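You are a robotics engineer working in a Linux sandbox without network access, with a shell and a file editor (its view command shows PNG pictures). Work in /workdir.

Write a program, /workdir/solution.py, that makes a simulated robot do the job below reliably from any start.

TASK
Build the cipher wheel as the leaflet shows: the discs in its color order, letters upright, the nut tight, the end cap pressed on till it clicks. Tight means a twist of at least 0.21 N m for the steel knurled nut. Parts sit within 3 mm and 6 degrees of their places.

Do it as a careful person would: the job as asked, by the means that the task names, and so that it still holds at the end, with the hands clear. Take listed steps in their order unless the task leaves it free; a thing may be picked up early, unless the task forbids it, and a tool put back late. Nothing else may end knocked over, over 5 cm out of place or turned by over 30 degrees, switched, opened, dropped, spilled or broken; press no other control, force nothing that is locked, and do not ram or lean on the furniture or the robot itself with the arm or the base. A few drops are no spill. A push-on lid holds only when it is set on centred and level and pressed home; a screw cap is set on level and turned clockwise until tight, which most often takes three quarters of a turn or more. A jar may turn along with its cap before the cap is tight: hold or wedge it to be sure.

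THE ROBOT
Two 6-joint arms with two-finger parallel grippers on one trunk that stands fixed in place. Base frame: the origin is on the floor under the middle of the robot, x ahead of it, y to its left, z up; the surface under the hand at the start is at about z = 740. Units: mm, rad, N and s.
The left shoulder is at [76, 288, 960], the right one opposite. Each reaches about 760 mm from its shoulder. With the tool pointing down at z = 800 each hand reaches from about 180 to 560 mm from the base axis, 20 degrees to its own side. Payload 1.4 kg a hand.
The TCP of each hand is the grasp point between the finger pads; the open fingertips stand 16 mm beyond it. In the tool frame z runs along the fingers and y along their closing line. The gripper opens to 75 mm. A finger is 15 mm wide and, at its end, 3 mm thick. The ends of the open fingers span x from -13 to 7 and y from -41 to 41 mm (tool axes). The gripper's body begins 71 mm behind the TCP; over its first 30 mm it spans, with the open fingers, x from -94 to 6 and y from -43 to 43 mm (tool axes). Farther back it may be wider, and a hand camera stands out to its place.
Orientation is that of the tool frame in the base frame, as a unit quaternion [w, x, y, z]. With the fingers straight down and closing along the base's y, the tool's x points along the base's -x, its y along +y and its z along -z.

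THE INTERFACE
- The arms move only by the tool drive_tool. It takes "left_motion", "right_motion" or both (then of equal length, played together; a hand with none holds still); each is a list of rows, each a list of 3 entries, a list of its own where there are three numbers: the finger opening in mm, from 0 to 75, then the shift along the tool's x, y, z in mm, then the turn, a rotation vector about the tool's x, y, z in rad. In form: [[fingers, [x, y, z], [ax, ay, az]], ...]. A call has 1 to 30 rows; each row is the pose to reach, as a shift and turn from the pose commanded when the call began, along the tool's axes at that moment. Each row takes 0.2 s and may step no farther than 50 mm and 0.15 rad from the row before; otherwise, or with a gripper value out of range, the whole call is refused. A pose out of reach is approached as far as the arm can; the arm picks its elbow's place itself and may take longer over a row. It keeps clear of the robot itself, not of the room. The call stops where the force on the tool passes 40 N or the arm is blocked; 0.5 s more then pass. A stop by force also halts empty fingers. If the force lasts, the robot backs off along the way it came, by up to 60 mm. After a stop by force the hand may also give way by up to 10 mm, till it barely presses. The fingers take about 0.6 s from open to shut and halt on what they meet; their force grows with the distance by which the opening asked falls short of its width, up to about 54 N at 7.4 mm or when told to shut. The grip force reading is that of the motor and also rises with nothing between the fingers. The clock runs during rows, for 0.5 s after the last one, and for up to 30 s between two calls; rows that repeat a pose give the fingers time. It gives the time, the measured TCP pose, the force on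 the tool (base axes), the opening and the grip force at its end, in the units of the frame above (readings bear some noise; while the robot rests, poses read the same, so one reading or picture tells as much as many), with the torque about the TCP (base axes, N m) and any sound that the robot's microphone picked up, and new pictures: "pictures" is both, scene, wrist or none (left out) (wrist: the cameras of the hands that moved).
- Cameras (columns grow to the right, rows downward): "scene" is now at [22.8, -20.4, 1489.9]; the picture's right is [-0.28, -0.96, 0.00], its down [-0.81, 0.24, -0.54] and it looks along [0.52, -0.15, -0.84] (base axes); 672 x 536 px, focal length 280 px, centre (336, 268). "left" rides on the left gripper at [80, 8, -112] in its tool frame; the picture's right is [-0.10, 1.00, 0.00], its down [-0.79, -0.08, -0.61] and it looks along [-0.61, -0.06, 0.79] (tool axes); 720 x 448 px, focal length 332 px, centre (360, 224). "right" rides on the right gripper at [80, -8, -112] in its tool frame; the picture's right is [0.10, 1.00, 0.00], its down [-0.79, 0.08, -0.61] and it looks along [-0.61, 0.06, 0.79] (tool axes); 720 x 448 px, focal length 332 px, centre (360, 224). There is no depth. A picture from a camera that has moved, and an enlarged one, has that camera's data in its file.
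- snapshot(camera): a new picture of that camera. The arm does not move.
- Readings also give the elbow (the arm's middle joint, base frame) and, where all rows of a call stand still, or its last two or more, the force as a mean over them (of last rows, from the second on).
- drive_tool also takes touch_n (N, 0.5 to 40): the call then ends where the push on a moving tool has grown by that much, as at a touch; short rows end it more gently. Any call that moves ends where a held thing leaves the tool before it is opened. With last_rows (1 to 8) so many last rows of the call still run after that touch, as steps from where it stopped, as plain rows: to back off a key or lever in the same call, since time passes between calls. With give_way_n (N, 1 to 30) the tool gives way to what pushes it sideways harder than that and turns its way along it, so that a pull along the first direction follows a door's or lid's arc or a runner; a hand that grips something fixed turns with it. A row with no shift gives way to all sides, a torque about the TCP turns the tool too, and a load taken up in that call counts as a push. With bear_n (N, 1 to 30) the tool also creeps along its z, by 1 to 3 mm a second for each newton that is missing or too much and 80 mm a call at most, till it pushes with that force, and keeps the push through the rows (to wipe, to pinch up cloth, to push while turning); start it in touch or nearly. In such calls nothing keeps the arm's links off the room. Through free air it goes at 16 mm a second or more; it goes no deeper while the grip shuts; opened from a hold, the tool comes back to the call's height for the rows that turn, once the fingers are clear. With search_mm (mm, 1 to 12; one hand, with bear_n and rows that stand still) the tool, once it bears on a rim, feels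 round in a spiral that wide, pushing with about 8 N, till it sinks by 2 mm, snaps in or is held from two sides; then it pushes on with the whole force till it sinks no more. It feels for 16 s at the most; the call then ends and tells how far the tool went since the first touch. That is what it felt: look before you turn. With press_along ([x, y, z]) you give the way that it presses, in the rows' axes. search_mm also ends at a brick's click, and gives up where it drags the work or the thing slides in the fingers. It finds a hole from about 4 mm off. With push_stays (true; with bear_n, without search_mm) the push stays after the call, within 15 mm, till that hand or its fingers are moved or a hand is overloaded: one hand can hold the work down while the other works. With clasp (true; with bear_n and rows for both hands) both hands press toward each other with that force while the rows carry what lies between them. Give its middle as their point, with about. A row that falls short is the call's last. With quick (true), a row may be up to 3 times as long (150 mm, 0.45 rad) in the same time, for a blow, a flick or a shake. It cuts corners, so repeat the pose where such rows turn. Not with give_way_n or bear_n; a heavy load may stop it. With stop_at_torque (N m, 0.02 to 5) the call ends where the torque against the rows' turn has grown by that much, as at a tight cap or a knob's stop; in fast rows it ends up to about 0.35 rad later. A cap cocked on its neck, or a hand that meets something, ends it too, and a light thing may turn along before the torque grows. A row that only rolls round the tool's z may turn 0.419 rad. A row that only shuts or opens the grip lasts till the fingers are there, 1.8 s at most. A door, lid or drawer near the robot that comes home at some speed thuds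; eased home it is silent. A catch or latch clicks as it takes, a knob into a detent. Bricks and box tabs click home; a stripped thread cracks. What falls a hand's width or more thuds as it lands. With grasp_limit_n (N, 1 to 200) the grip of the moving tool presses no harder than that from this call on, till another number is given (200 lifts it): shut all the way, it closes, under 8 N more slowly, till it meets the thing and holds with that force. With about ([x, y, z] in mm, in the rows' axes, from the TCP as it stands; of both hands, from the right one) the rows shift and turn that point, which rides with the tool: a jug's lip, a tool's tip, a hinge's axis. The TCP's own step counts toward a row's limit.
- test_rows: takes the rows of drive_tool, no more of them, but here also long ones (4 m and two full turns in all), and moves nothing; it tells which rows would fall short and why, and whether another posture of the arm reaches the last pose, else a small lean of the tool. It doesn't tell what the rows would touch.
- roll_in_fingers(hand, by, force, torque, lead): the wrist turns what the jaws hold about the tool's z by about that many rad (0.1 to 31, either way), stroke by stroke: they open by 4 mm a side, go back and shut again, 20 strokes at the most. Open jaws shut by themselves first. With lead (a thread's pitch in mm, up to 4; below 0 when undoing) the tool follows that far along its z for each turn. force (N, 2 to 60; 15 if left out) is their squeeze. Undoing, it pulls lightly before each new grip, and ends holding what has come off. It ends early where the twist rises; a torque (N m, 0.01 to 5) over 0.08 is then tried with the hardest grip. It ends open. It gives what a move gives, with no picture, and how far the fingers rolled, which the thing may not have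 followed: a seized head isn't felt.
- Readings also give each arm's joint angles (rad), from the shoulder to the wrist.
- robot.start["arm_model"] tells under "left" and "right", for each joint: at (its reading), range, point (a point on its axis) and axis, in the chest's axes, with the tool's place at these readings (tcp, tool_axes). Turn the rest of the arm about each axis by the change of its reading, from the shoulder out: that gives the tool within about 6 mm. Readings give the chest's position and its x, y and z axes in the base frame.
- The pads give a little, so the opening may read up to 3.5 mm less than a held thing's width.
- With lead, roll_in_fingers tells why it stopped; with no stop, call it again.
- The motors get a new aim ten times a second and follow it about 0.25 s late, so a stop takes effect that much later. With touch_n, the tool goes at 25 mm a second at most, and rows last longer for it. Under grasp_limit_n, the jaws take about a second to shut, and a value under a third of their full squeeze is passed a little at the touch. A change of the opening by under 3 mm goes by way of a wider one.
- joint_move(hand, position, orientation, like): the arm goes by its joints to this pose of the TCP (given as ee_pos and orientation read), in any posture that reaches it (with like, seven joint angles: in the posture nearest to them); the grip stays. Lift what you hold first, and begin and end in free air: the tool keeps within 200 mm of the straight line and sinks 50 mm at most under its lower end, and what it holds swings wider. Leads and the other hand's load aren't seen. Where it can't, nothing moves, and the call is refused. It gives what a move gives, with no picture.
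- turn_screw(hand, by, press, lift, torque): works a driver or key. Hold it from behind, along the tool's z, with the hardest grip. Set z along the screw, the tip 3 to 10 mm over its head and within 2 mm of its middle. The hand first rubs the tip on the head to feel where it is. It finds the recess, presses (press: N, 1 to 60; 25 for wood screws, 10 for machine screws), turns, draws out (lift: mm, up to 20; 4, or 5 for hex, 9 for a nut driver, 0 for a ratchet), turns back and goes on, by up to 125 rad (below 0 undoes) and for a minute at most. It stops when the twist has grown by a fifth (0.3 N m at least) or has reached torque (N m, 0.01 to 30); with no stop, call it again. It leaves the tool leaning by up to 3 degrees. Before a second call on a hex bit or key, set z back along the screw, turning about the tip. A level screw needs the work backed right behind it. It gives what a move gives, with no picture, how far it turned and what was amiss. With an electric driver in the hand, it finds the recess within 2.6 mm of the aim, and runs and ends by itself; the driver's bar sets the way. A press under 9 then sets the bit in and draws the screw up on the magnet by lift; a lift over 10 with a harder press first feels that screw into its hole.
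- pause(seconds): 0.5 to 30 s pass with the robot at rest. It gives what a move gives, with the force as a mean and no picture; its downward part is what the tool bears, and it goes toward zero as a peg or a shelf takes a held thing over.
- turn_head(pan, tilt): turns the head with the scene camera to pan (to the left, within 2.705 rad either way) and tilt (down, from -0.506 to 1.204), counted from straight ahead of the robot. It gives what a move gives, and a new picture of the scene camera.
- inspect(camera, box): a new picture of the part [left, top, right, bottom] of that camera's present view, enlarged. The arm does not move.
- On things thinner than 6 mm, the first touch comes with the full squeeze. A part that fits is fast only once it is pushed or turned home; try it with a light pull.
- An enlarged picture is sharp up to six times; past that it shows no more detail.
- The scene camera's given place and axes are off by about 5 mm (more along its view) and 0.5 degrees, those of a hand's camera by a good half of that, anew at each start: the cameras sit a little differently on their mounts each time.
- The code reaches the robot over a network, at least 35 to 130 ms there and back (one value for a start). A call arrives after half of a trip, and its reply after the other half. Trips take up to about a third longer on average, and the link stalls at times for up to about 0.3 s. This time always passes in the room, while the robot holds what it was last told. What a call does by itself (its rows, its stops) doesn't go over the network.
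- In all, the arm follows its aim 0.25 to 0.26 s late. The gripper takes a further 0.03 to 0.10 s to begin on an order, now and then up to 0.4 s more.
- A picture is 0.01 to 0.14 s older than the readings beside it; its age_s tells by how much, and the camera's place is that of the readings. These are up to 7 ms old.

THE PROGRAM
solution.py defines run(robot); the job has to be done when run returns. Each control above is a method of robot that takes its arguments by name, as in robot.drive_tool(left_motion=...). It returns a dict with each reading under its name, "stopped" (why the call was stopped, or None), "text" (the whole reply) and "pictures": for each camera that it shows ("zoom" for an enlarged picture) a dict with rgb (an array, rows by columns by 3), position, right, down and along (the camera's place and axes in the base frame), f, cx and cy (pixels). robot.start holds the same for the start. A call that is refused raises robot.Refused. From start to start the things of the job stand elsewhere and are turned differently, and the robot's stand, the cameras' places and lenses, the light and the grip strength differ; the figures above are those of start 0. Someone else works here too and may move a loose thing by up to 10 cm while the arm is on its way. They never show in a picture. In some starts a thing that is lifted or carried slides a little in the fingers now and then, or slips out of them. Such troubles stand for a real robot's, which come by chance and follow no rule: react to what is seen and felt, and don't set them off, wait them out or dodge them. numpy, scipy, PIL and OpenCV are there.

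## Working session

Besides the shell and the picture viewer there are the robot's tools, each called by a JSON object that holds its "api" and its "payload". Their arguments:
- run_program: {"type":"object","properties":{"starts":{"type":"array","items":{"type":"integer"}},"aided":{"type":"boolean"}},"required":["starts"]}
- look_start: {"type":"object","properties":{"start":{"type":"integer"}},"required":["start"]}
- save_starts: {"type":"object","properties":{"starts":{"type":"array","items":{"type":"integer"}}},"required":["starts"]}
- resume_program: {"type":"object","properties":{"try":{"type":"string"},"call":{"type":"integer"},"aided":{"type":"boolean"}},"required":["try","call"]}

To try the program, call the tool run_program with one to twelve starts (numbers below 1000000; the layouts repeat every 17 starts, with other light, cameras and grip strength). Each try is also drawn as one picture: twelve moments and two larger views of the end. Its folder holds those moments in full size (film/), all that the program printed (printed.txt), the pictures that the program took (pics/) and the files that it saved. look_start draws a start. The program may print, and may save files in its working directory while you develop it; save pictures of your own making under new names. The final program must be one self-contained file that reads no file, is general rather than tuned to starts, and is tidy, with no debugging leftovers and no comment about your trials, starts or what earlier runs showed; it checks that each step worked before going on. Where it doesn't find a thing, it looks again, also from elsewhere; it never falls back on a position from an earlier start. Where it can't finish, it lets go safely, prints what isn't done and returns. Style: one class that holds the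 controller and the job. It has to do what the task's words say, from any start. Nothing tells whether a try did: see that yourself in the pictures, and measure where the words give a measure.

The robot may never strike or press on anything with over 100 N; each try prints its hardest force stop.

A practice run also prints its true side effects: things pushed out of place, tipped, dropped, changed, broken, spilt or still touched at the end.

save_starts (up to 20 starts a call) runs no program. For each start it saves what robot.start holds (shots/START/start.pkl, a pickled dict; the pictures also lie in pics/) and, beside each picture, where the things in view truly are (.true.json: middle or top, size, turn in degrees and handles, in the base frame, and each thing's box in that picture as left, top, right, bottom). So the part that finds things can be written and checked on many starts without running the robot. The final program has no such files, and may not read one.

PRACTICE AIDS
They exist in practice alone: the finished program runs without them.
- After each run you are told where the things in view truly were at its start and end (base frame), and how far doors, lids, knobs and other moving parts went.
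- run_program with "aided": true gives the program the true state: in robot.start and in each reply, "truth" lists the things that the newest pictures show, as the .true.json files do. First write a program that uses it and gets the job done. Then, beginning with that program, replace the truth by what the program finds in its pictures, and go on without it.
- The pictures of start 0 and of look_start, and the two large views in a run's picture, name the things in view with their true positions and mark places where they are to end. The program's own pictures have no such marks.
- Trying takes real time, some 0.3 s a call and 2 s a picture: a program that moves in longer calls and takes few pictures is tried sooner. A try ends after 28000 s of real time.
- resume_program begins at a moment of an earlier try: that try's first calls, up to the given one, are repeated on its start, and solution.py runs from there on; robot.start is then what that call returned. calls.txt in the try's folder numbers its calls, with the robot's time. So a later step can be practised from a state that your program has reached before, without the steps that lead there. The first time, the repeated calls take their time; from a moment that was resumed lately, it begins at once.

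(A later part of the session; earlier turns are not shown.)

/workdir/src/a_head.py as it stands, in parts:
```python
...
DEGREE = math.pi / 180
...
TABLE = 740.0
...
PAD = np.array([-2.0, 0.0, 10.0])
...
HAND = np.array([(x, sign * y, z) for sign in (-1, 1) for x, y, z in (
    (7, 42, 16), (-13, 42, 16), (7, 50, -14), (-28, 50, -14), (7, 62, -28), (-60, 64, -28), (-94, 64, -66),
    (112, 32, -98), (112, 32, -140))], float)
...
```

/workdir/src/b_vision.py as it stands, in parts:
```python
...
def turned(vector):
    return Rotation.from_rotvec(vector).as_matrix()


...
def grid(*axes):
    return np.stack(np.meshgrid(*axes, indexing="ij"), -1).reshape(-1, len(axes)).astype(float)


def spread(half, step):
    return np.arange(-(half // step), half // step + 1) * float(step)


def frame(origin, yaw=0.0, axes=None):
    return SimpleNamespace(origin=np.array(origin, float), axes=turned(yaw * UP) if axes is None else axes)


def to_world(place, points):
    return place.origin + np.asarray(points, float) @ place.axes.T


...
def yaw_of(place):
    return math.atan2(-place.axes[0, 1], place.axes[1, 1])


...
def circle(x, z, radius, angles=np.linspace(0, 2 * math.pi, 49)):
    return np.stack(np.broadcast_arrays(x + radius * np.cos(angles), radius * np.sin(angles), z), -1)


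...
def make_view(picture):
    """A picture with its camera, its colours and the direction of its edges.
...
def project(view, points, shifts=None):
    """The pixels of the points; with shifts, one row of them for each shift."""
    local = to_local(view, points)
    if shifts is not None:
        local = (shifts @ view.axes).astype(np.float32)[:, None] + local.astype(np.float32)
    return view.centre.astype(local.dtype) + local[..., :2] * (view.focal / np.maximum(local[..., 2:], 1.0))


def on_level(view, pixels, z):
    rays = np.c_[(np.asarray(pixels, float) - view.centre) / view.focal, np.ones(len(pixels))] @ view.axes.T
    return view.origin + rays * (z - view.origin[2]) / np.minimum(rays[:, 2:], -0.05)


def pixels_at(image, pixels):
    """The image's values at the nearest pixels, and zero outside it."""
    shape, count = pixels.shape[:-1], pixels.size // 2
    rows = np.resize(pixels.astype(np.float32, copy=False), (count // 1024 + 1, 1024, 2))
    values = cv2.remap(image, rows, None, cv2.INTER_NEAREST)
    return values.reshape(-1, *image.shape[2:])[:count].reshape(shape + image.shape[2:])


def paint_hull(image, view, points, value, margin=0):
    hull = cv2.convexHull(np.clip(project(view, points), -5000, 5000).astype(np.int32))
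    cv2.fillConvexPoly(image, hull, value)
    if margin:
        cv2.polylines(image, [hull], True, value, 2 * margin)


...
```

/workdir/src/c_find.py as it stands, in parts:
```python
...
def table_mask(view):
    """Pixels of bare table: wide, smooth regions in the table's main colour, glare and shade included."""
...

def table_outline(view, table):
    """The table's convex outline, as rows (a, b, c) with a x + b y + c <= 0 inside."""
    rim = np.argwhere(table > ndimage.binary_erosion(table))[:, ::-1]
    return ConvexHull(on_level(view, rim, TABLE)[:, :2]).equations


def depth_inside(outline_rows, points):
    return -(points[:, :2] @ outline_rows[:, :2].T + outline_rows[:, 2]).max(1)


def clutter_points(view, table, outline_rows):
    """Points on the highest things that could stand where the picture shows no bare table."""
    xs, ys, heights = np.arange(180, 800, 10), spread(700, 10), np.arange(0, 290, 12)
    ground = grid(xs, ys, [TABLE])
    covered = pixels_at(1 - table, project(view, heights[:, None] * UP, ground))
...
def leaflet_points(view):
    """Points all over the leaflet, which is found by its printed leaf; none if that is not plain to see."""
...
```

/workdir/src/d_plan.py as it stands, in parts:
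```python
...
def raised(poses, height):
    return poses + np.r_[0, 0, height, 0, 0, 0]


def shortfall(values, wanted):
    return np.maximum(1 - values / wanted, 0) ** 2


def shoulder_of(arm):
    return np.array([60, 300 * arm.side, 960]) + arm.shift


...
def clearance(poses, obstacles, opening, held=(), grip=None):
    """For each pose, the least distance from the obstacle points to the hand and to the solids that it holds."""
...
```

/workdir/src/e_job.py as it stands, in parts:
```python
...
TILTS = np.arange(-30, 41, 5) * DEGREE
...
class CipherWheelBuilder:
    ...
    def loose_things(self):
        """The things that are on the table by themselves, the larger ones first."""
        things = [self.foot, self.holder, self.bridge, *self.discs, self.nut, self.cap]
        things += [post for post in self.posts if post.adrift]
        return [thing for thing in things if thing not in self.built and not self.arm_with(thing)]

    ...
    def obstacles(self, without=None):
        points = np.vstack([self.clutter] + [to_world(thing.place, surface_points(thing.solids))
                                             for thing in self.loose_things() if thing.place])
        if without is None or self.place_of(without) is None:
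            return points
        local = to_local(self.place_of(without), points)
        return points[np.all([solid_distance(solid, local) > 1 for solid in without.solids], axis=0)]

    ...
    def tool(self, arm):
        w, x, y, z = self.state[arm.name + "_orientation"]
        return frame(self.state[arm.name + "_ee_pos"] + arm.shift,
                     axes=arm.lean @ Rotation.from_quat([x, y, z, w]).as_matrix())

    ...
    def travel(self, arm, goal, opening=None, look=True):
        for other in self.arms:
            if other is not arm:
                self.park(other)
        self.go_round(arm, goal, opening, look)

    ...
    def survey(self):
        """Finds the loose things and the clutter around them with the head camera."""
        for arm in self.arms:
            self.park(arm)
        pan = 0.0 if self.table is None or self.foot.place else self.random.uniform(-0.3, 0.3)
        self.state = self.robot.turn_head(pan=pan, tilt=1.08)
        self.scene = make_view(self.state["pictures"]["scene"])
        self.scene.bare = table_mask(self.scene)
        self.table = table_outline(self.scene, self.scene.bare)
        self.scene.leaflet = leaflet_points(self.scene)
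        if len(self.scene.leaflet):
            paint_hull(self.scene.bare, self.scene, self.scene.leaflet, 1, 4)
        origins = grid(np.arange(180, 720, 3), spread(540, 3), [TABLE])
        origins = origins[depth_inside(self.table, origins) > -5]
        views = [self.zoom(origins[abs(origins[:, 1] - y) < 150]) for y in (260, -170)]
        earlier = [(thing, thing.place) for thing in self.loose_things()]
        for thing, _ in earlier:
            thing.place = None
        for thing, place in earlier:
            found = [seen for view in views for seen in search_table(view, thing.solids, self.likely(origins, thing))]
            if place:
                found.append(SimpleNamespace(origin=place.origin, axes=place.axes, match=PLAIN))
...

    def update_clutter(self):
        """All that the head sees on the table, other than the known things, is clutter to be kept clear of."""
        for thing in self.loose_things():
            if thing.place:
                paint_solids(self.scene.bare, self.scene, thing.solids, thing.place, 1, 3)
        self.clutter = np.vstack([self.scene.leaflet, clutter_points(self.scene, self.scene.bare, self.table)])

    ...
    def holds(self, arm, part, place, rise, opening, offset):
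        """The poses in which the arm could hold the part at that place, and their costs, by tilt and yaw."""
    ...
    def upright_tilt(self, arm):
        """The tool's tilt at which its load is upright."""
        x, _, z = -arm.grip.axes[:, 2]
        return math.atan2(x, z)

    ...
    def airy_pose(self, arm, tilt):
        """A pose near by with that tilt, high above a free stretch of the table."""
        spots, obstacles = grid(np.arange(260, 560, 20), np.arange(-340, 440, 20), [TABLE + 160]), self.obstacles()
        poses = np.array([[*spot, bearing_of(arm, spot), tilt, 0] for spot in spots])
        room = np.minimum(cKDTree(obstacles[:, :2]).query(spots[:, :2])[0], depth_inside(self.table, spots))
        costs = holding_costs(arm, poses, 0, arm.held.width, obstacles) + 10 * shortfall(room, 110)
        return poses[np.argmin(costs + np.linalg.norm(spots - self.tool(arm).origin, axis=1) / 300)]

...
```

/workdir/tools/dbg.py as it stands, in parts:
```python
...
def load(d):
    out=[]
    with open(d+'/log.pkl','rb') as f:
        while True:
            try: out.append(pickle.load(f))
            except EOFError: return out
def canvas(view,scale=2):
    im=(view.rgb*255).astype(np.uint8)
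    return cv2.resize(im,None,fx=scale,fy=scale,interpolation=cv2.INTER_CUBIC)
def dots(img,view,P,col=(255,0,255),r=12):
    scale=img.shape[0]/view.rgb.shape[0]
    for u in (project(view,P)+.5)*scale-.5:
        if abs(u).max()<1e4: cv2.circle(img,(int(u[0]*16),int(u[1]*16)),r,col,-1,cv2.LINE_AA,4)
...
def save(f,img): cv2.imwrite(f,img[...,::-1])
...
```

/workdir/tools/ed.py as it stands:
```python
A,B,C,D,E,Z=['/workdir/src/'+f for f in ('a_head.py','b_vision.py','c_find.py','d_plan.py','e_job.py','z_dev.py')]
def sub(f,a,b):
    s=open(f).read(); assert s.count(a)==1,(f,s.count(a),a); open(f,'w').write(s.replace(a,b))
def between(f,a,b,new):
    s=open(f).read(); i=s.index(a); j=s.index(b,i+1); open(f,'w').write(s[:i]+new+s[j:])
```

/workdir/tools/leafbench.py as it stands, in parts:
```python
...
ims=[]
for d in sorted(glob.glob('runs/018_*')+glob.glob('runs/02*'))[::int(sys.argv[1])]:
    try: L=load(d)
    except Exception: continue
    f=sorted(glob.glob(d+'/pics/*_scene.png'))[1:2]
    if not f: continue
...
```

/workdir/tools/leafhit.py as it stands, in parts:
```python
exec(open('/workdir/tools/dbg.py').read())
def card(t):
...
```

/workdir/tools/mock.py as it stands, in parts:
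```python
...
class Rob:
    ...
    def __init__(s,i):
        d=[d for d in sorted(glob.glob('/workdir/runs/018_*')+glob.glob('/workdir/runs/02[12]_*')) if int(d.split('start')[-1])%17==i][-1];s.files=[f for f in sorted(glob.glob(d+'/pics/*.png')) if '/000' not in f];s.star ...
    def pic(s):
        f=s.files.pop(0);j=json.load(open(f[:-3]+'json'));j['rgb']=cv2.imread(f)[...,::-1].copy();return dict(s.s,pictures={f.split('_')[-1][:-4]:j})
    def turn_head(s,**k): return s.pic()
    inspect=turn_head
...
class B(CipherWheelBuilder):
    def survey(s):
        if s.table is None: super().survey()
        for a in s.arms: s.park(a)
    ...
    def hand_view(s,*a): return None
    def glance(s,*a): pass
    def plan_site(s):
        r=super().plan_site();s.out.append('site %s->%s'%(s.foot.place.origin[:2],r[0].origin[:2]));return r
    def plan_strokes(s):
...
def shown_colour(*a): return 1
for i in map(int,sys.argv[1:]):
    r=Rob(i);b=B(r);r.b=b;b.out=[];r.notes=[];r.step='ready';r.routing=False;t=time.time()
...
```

View /workdir/view/p1.png

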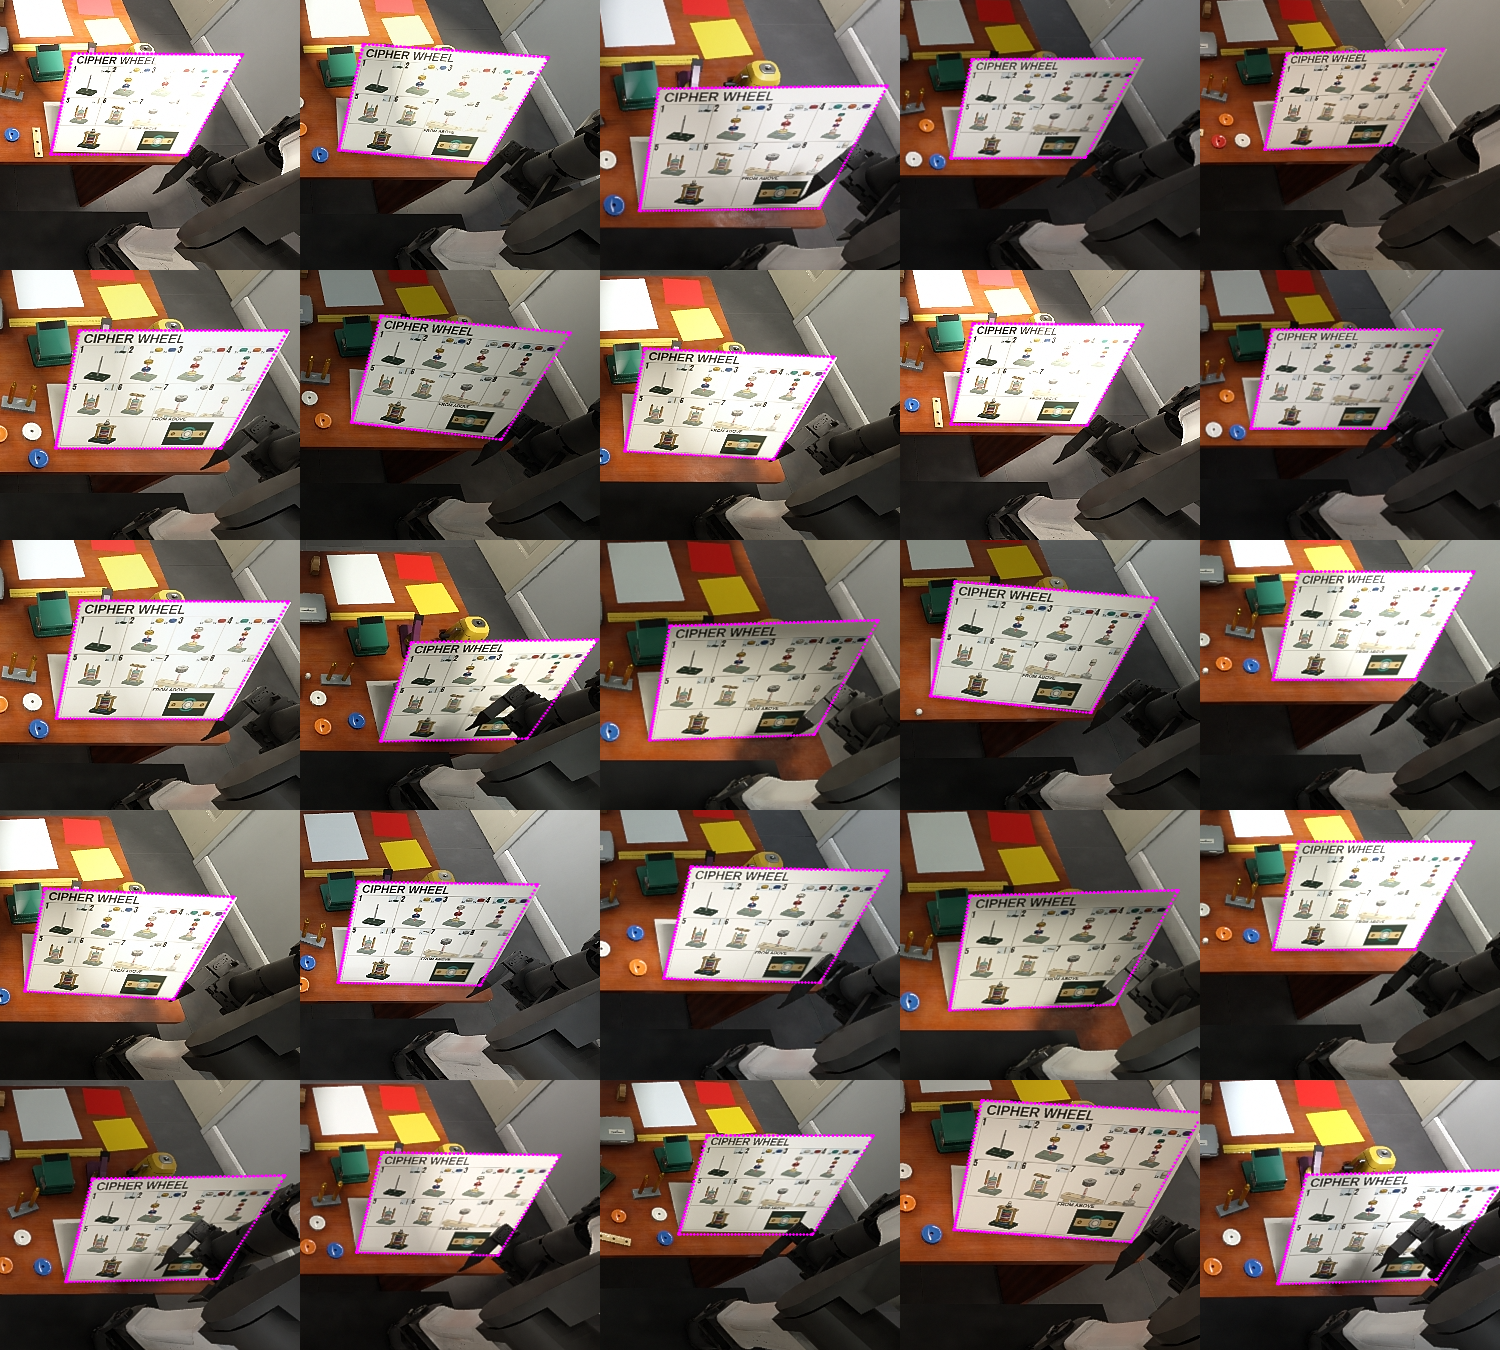

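```bash
cd /workdir && python3 - <<'E'
exec(open('tools/ed.py').read())
between(E,"        pan = 0.0 if self.table is None","        origins = grid(np.arange(180, 720, 3)",'''        self.look_over_table(0.0 if self.table is None or self.foot.place else self.random.uniform(-0.3, 0.3))
''')
sub(E,'''    def update_clutter(self):''','''    def look_over_table(self, pan):
        """Takes the head's picture and marks what is accounted for in it: bare table, the leaflet and the arms."""
        self.state = self.robot.turn_head(pan=pan, tilt=1.08)
        self.scene = scene = make_view(self.state["pictures"]["scene"])
        scene.known, scene.leaflet = table_mask(scene), leaflet_points(scene)
        self.table = table_outline(scene, scene.known)
        if len(scene.leaflet):
            paint_hull(scene.known, scene, scene.leaflet, 1, 4)
        for arm in self.arms:
            joints = [joint + circle(0, 0, 70) for joint in (shoulder_of(arm), self.state[arm.name + "_elbow"])]
            paint_hull(scene.known, scene, np.vstack([*joints, to_world(self.tool(arm), HAND)]), 1, 4)

    def update_clutter(self):''')
s=open(E).read().replace("self.scene.bare","self.scene.known");open(E,'w').write(s)
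s=open('tools/mock.py').read()
s=s.replace("    def glance(s,*a): pass","""    def glance(s,*a): pass
    def rehang(s,arm):
        s.out.append('rehang');s.travel(arm,s.airy_pose(arm,50*DEGREE));sw=turned([0,20*DEGREE-s.upright_tilt(arm),0]);arm.grip=arm.grasp=frame(PAD+sw@(arm.grip.origin-PAD),axes=sw@arm.grip.axes)""")
s=s.replace("def turn_head(s,**k): return s.pic()","def turn_head(s,**k): return dict(s.pic(),left_elbow=s.el['left_elbow'],right_elbow=s.el['right_elbow'])").replace("s.start=dict(load(d)[0][2],pictures={});","s.start=dict(load(d)[0][2],pictures={});s.el=next(r for n,nm,r,k in load(d) if nm=='turn_head');")
s=s.replace("for i in map(int,sys.argv[1:]):","for i in map(int,sys.argv[1:] if __name__=='__main__' else []):")
open('tools/mock.py','w').write(s)
E
cat > /tmp/t.py <<'E'
__name__='x'
exec(open('/workdir/tools/mock.py').read())
r=Rob(2);b=B(r);r.b=b;b.out=[];r.notes=[];r.step='ready';r.routing=False
b.survey()
for t in b.loose_things(): print(t.name,t.place.origin,round(np.degrees(yaw_of(t.place))))
p=b.bridge;b.discs=[]
np.set_printoptions(linewidth=200)
print(np.degrees(TILTS))
for arm in b.arms:
  for off in p.offsets:
    poses,c=b.holds(arm,p,p.place,p.rise,p.opening,off)
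    for k in(0,1):
        if np.isfinite(c[:,k]).any(): print(arm.name,off,round(np.degrees(poses[0,k,3])),c[:,k].round())
E
python3 /tmp/t.py
```

```text
foot [542. -37. 740.] 159
post holder [ 583. -158.  740.] 74
bridge [ 397. -230.  740.] -2
blue disc [ 424. -152.  740.] 0
yellow disc [556. 241. 740.] 0
red disc [391. 247. 740.] 0
white disc [371. -60. 740.] 0
purple disc [582.  73. 740.] 0
orange disc [362.  82. 740.] 0
teal disc [406. 171. 740.] 0
nut [439.  68. 740.] 0
end cap [497. 189. 740.] 0
[-30. -25. -20. -15. -10.  -5.   0.   5.  10.  15.  20.  25.  30.  35.  40.]
right -40.0 -2 [ 508.  493.  473.  441.  406.  537. 1070. 1279. 1218. 1306. 1190. 1314. 1379. 1691. 2739.]
right -20.0 -2 [ 512.  502.  488.  472.  439.  408.  384.  664. 1199. 1339. 1260. 1173. 1341. 1229. 1455.]
right 0.0 -2 [  inf  509.  497.  485.  471.  437.  410.  397.  655. 1017. 1339. 1180. 1252. 1287. 1342.]
right 20.0 -2 [  inf  517.  506.  496.  484.  467.  437.  417.  404.  398.  799. 1306. 1276. 1363. 1206.]
right 40.0 -2 [  inf   inf  516.  507.  498.  486.  467.  443.  423.  417.  405.  605.  991. 1109. 1299.]
```

```bash
cd /workdir && cat >> /tmp/t.py <<'E'
arm=b.arms[1];O=b.obstacles(p)
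for off,k in((-40,10),(-40,7),(-40,4),(0,6)):
    poses,c=b.holds(arm,p,p.place,p.rise,p.opening,off);P=poses[k,int(abs(poses[0,1,3])<1)][None]
    N=O[np.linalg.norm(O-P[0,:3],axis=1)<260]
    for z in(0,44):
        d=np.array([clearance(raised(P,z),q[None],p.opening)[0] for q in N]);print(off,np.degrees(TILTS[k]),P[0,:3],z,d.min(),N[d.argmin()])
E
python3 /tmp/t.py | tail -8
```

```text
-40 20.0 [ 352. -228.  759.] 0 -25.550354 [ 280. -220.  860.]
-40 20.0 [ 352. -228.  759.] 44 -24.868835 [ 260. -220.  896.]
-40 5.0 [ 354. -228.  758.] 0 -26.48938 [ 270. -220.  872.]
-40 5.0 [ 354. -228.  758.] 44 -19.390808 [ 260. -220.  908.]
-40 -10.0 [ 357. -228.  759.] 0 -12.977402 [ 467. -264.  926.]
-40 -10.0 [ 357. -228.  759.] 44 -12.696075 [ 457. -264.  908.]
0 0.0 [ 395. -230.  758.] 0 -13.118042 [ 472. -264.  934.]
0 0.0 [ 395. -230.  758.] 44 -13.118042 [ 472. -264.  934.]
```

```bash
cd /workdir && cat > /tmp/t2.py <<'E'
__name__='x'
exec(open('/workdir/tools/mock.py').read())
ims=[]
for i in map(int,sys.argv[1:]):
    r=Rob(i);b=B(r);r.b=b;b.out=[];r.notes=[];r.step='ready';r.routing=False
    b.survey();v=b.scene
    im=canvas(v,2);m=cv2.resize(v.known,None,fx=2,fy=2,interpolation=0)
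    im[m>0]=(im[m>0]*.6+[0,80,0]).astype(np.uint8)
    C=b.clutter[len(v.leaflet):];dots(im,v,C[C[:,2]==TABLE],(255,0,255),24);ims.append(im[300:860])
save('view/p1.png',np.vstack(ims))
E
python3 /tmp/t2.py 2 9
```

```text
(no output)
```

View /workdir/view/p1.png

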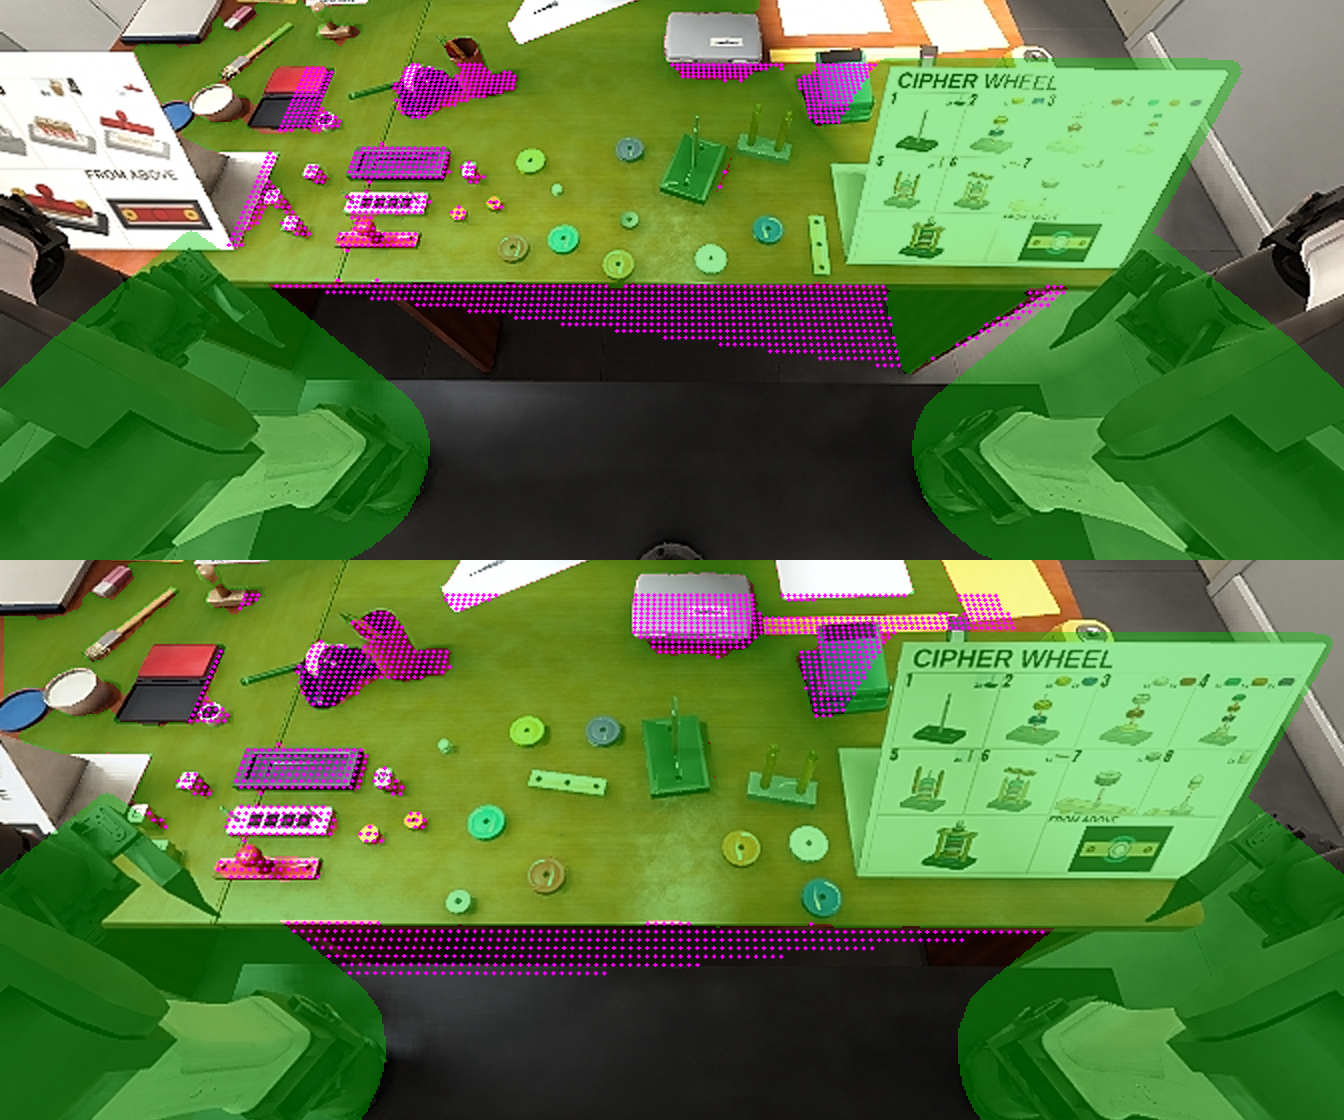

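```bash
cd /workdir && python3 - <<'E'
exec(open('tools/ed.py').read())
between(C,"def table_outline(view, table):","def depth_inside",'''def table_outline(view, table):
    """The table's convex outline, as rows (a, b, c) with a x + b y + c <= 0 inside.

    Its legs look like its top, so its front edge is the line along which most of it begins.
    """
    rim = np.argwhere(table > ndimage.binary_erosion(table))[:, ::-1]
    xs, ys = np.arange(120, 460, 2), np.arange(-350, 450, 10)
    bare = pixels_at(table, project(view, grid(xs, ys, [TABLE]))).reshape(len(xs), len(ys))
    fronts, lines = np.where(bare.any(0), xs[bare.argmax(0)], np.inf), grid(spread(0.2, 0.005), xs)
    slope, offset = lines[shortfall(abs(lines[:, :1] * ys + lines[:, 1:] - fronts), 8).sum(1).argmax()]
    return np.vstack([ConvexHull(on_level(view, rim, TABLE)[:, :2]).equations, [-1, slope, offset]])


''')
sub(D,'''def shortfall(values, wanted):
    return np.maximum(1 - values / wanted, 0) ** 2


''','')
sub(B,'''def frame(origin''','''def shortfall(values, wanted):
    return np.maximum(1 - values / wanted, 0) ** 2


def frame(origin''')
E
cat > /tmp/t3.py <<'E'
exec(open('/workdir/tools/dbg.py').read())
ims=[]
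for d in sorted(glob.glob('runs/018_*')+glob.glob('runs/02*'))[::2][:20]:
    f=sorted(glob.glob(d+'/pics/*_scene.png'))[1:2]
    j=json.load(open(f[0][:-3]+'json'));j['rgb']=cv2.imread(f[0])[...,::-1].copy();v=make_view(j)
    o=table_outline(v,table_mask(v))[-1];ys=np.arange(-500,600,20.);im=canvas(v,1);dots(im,v,np.c_[o[1]*ys+o[2],ys,ys*0+TABLE],(0,255,255),20)
    cv2.putText(im,'%s %.3f %d'%(d[9:],o[1],o[2]),(120,265),0,.5,(255,255,0),1);ims.append(im[250:390,110:590])
save('view/p1.png',np.vstack([np.hstack(ims[k:k+3]) for k in range(0,18,3)]))
E
python3 /tmp/t3.py
```

```text
Traceback (most recent call last):
  File "/tmp/t3.py", line 5, in <module>
    j=json.load(open(f[0][:-3]+'json'));j['rgb']=cv2.imread(f[0])[...,::-1].copy();v=make_view(j)
                     ~^^^
IndexError: list index out of range
```

View /workdir/view/p1.png

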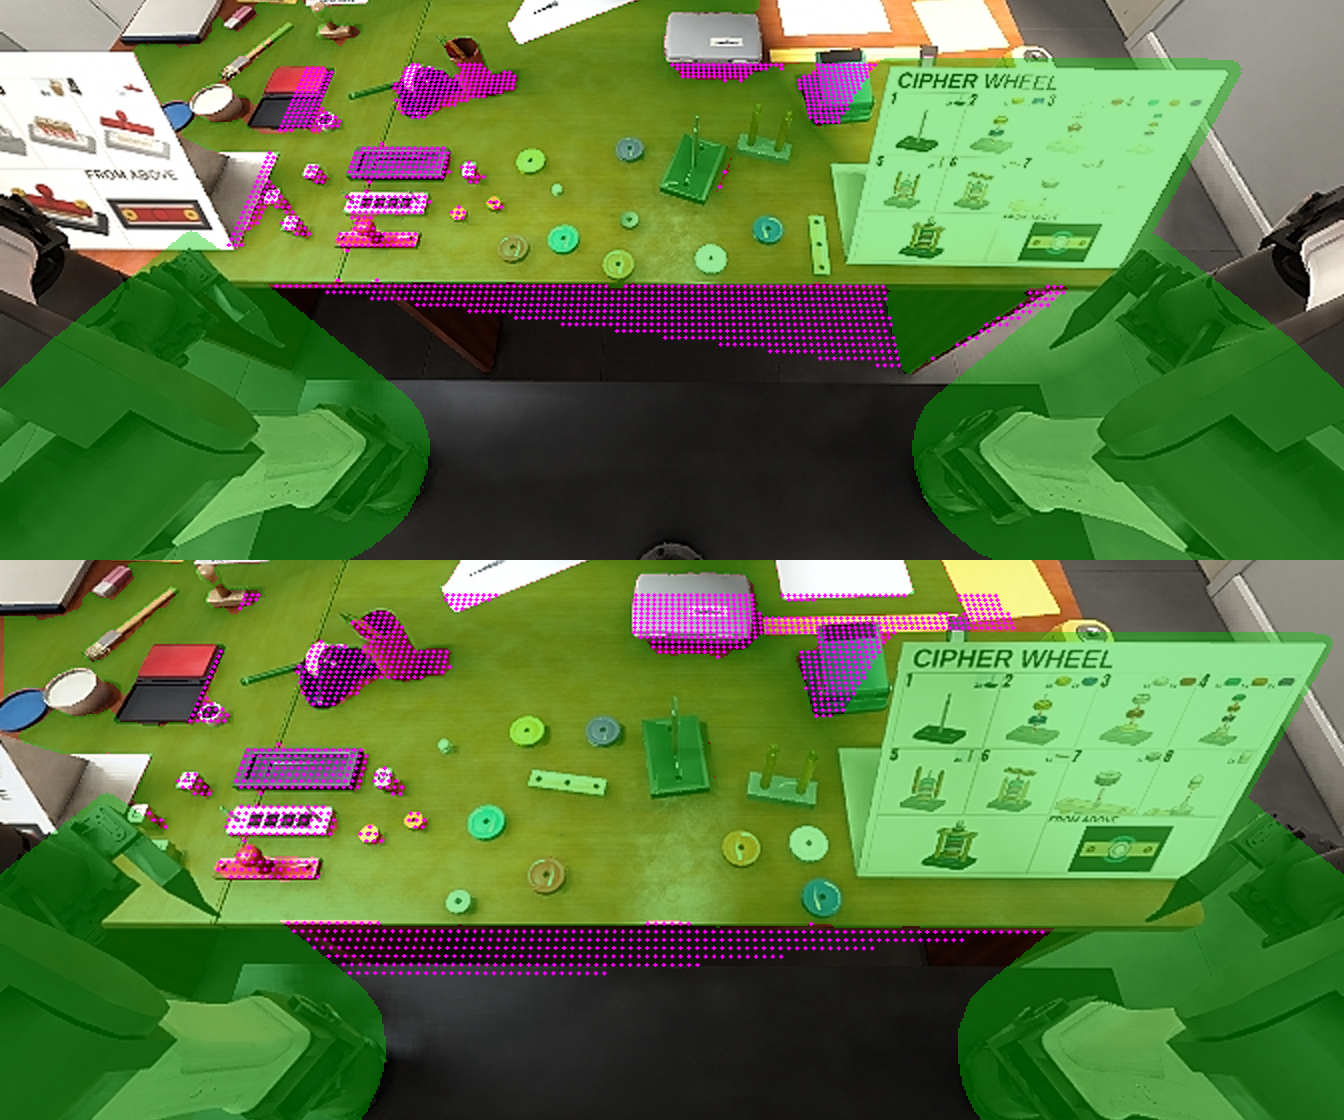

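```bash
cd /workdir && sed -i "s#glob.glob('runs/02\*'))\[::2\]\[:20\]#glob.glob('runs/02[1-5]*'))[::2][:20]#" /tmp/t3.py && python3 /tmp/t3.py && echo ok
```

```text
ok
```

View /workdir/view/p1.png

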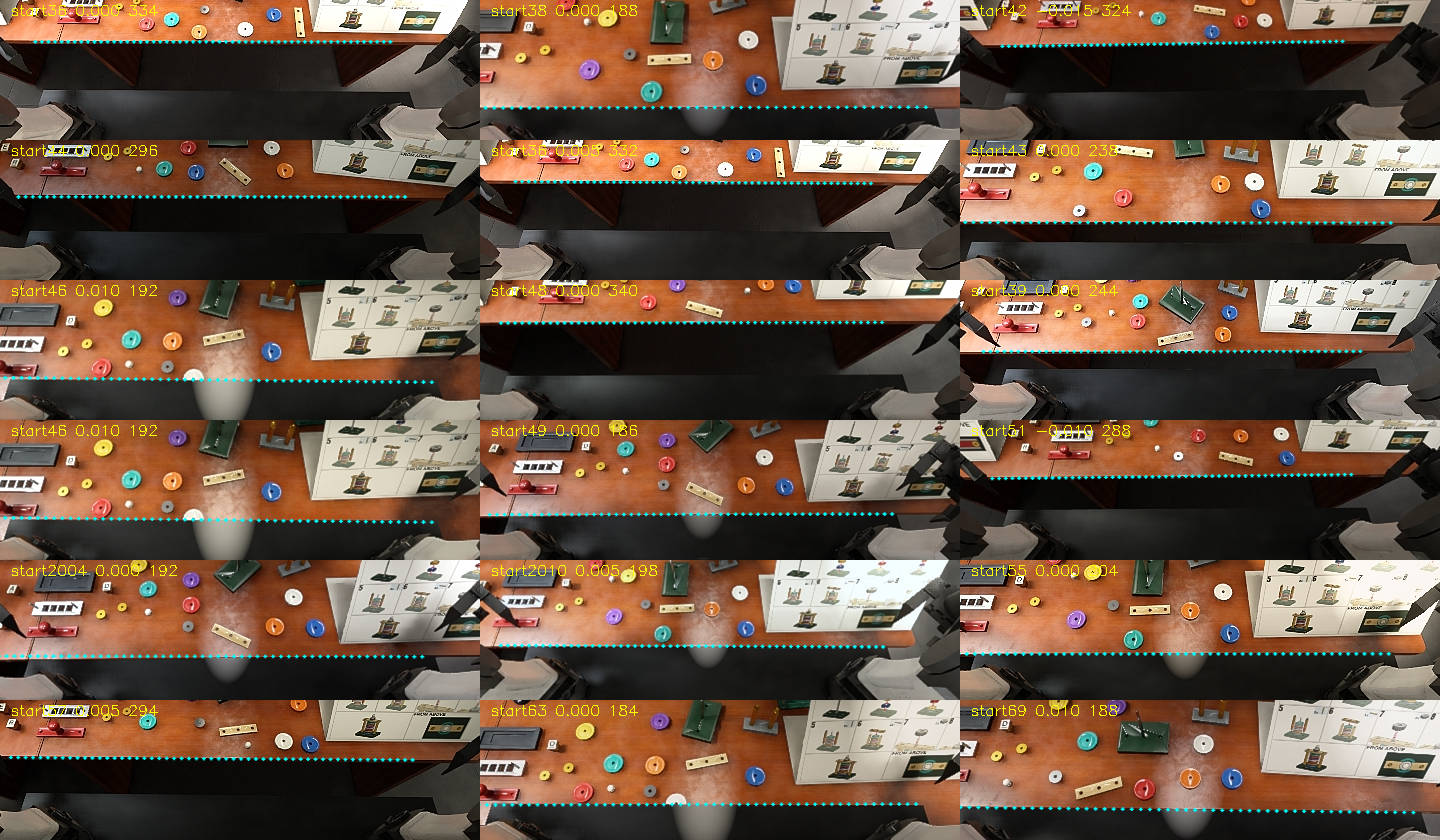

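```bash
cd /workdir && (timeout 575 python3 tools/mock.py 0 2 4 6 8 10 12 14 16 > /tmp/m0.txt 2>&1 &  timeout 575 python3 tools/mock.py 1 3 5 7 9 11 13 15 > /tmp/m1.txt 2>&1; wait); cat /tmp/m0.txt /tmp/m1.txt | grep -v 'is built' | cut -c1-520
```

```text
0 sim 401 calls 211 pics 100 cpu 78 site [ 562. -114.]->[420. -30.] red:R0/1 foo:R20/3 blu:R10/1 yel:L20/2 red:R10/1 whi:R35/6 whi:R10/1 pur:L20/4 ora:R10/3 tea:L15/4 fir:R5/2 sec:R5/3 bri:R0/3 nut:R-10/8 turn r0 199 end:R10/2 []
2 sim 421 calls 254 pics 112 cpu 67 site [542. -37.]->[420. -20.] whi:R15/2 foo:R25/3 blu:R10/1 yel:L15/2 red:L15/1 whi:R15/2 pur:L25/5 ora:R10/3 tea:L15/4 fir:R20/5 sec:R30/5 bri:R20/13 nut:L0/2 turn r0 70 end:L15/3 []
4 sim 337 calls 179 pics 88 cpu 59 site [403.  97.]->[403.  97.] blu:L-5/4 yel:L5/0 red:L5/0 whi:L25/3 pur:L0/2 ora:L5/2 tea:L-5/4 fir:L20/3 sec:R20/3 bri:L-5/9 nut:L0/0 turn l0 200 end:L0/1 []
6 sim 427 calls 197 pics 92 cpu 63 site [523.  -7.]->[450.  10.] foo:R25/4 blu:R20/2 yel:L15/2 red:L15/1 whi:L20/2 pur:L15/3 ora:R20/8 tea:L15/4 fir:R20/7 sec:R15/4 bri:L15/9 nut:L-10/9 turn l10 200 end:L15/2 ['orange disc m100 c4 row 3/5 at [ 453. -208.  804.   10.   20.   -0.] obs [ 516. -266.  888.]']
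8 sim 416 calls 251 pics 112 cpu 55 site [554. -41.]->[420. -20.] bri:R5/1 foo:R25/4 blu:R15/1 yel:L15/2 red:R10/1 whi:R10/1 pur:L25/7 ora:R10/3 tea:R15/3 fir:R20/4 sec:R25/5 bri:R0/3 nut:L15/2 turn r0 70 end:L15/2 []
10 sim 418 calls 212 pics 96 cpu 57 site [494.  -7.]->[410. -20.] bri:L0/2 foo:L20/2 blu:R10/1 yel:L15/2 red:L15/1 whi:R-5/3 pur:L15/4 ora:R10/3 tea:L15/4 fir:R10/2 sec:R15/2 bri:L15/5 nut:L25/3 turn r0 200 end:L15/3 []
12 sim 411 calls 190 pics 93 cpu 48 site [420.  18.]->[420.  18.] blu:L10/1 yel:L10/1 red:L-10/7 whi:L-20/23 whi:L10/1 pur:L10/2 ora:L10/3 tea:L10/3 fir:R15/4 sec:L40/18 rehang bri:L10/3 nut:L-5/3 turn l5 200 end:L-5/3 []
14 sim 397 calls 205 pics 96 cpu 40 site [619. -11.]->[430. -50.] bri:L0/1 foo:R40/9 blu:R5/1 yel:L20/3 red:L20/2 whi:R15/2 pur:L20/4 ora:R10/3 tea:L20/5 fir:R20/5 sec:R20/8 bri:L20/6 nut:L25/3 turn r0 200 end:R25/7 []
16 sim 406 calls 189 pics 89 cpu 33 site [454.   2.]->[454.   2.] blu:R20/3 yel:L15/2 red:L15/2 whi:R20/3 pur:L15/4 ora:L15/4 tea:L15/4 fir:R20/5 sec:R0/7 bri:L-5/5 nut:L15/2 turn l15 170 end:L20/3 []
1 sim 344 calls 182 pics 88 cpu 61 site [360. 104.]->[360. 104.] blu:L10/1 yel:L5/0 red:L-5/2 whi:L5/1 pur:L5/2 ora:L0/2 tea:L5/2 fir:L15/2 sec:R10/3 bri:L-5/5 nut:L0/0 turn l0 200 end:L0/1 []
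3 sim 415 calls 254 pics 116 cpu 66 site [570.  45.]->[490. 160.] tea:L5/1 foo:L30/4 blu:L25/3 yel:L10/1 red:L15/2 whi:R20/2 whi:L10/1 pur:L10/2 ora:R10/2 ora:L10/3 tea:L10/3 fir:L15/2 sec:L20/3 bri:L10/3 nut:L15/1 turn l0 85 end:L10/1 []
5 sim 337 calls 179 pics 88 cpu 58 site [393.  12.]->[393.  12.] blu:R20/3 yel:L5/1 red:L5/0 whi:L15/1 pur:L5/2 ora:L5/2 tea:L5/2 fir:R15/3 sec:R-5/9 bri:R10/3 nut:L5/1 turn l0 200 end:L5/1 ['blue disc m7 c5 row 14/17 at [ 354. -132.  813.  -10.   20.    0.] obs [ 398. -217.  908.]']
7 sim 430 calls 251 pics 111 cpu 68 site [475.   6.]->[410.  10.] bri:L0/1 foo:L15/1 blu:R25/4 yel:L10/1 red:L10/1 whi:R10/1 pur:L25/7 ora:R10/4 tea:L10/3 fir:R25/5 sec:R25/4 bri:L10/4 nut:L20/2 turn l0 75 end:L10/1 []
9 sim 382 calls 233 pics 107 cpu 50 site [476.  -3.]->[410.  10.] foo:R15/2 blu:R10/1 yel:L10/1 red:L10/1 whi:L25/6 pur:L10/2 ora:L10/3 tea:L10/3 fir:R15/3 sec:R10/2 bri:L10/4 nut:L10/1 turn l0 75 end:L10/1 []
11 sim 350 calls 181 pics 88 cpu 51 site [390. -46.]->[390. -46.] blu:R-5/3 yel:R10/1 red:R10/1 whi:R0/1 pur:L15/3 ora:R5/3 tea:L15/4 fir:R0/1 sec:R10/2 bri:R0/3 nut:R-5/2 turn r0 200 end:R0/3 []
13 sim 408 calls 252 pics 115 cpu 50 site [573.  63.]->[440.  50.] blu:L5/1 yel:L0/0 foo:L30/4 blu:L10/1 yel:L10/1 red:L10/1 whi:L20/3 pur:L15/3 ora:L10/3 tea:L10/3 fir:R25/7 sec:R30/5 bri:L25/14 nut:L10/1 turn l0 75 end:L15/2 []
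15 sim 411 calls 186 pics 88 cpu 45 site [434. -18.]->[434. -18.] blu:R0/2 yel:L15/2 red:R10/1 whi:R15/1 pur:L15/4 ora:L15/4 tea:L15/4 fir:R5/2 sec:R0/2 bri:R-5/5 nut:R10/1 turn r5 199 end:L15/3 []
```

```bash
cd /workdir && sed -i 's/origins = origins\[depth_inside(self.table, origins) > -5\]/origins = origins[depth_inside(self.table, origins) > -15]/' src/e_job.py && cp -r src src_v7 && ./mk.sh dev
```

```text
1946 solution.py
```

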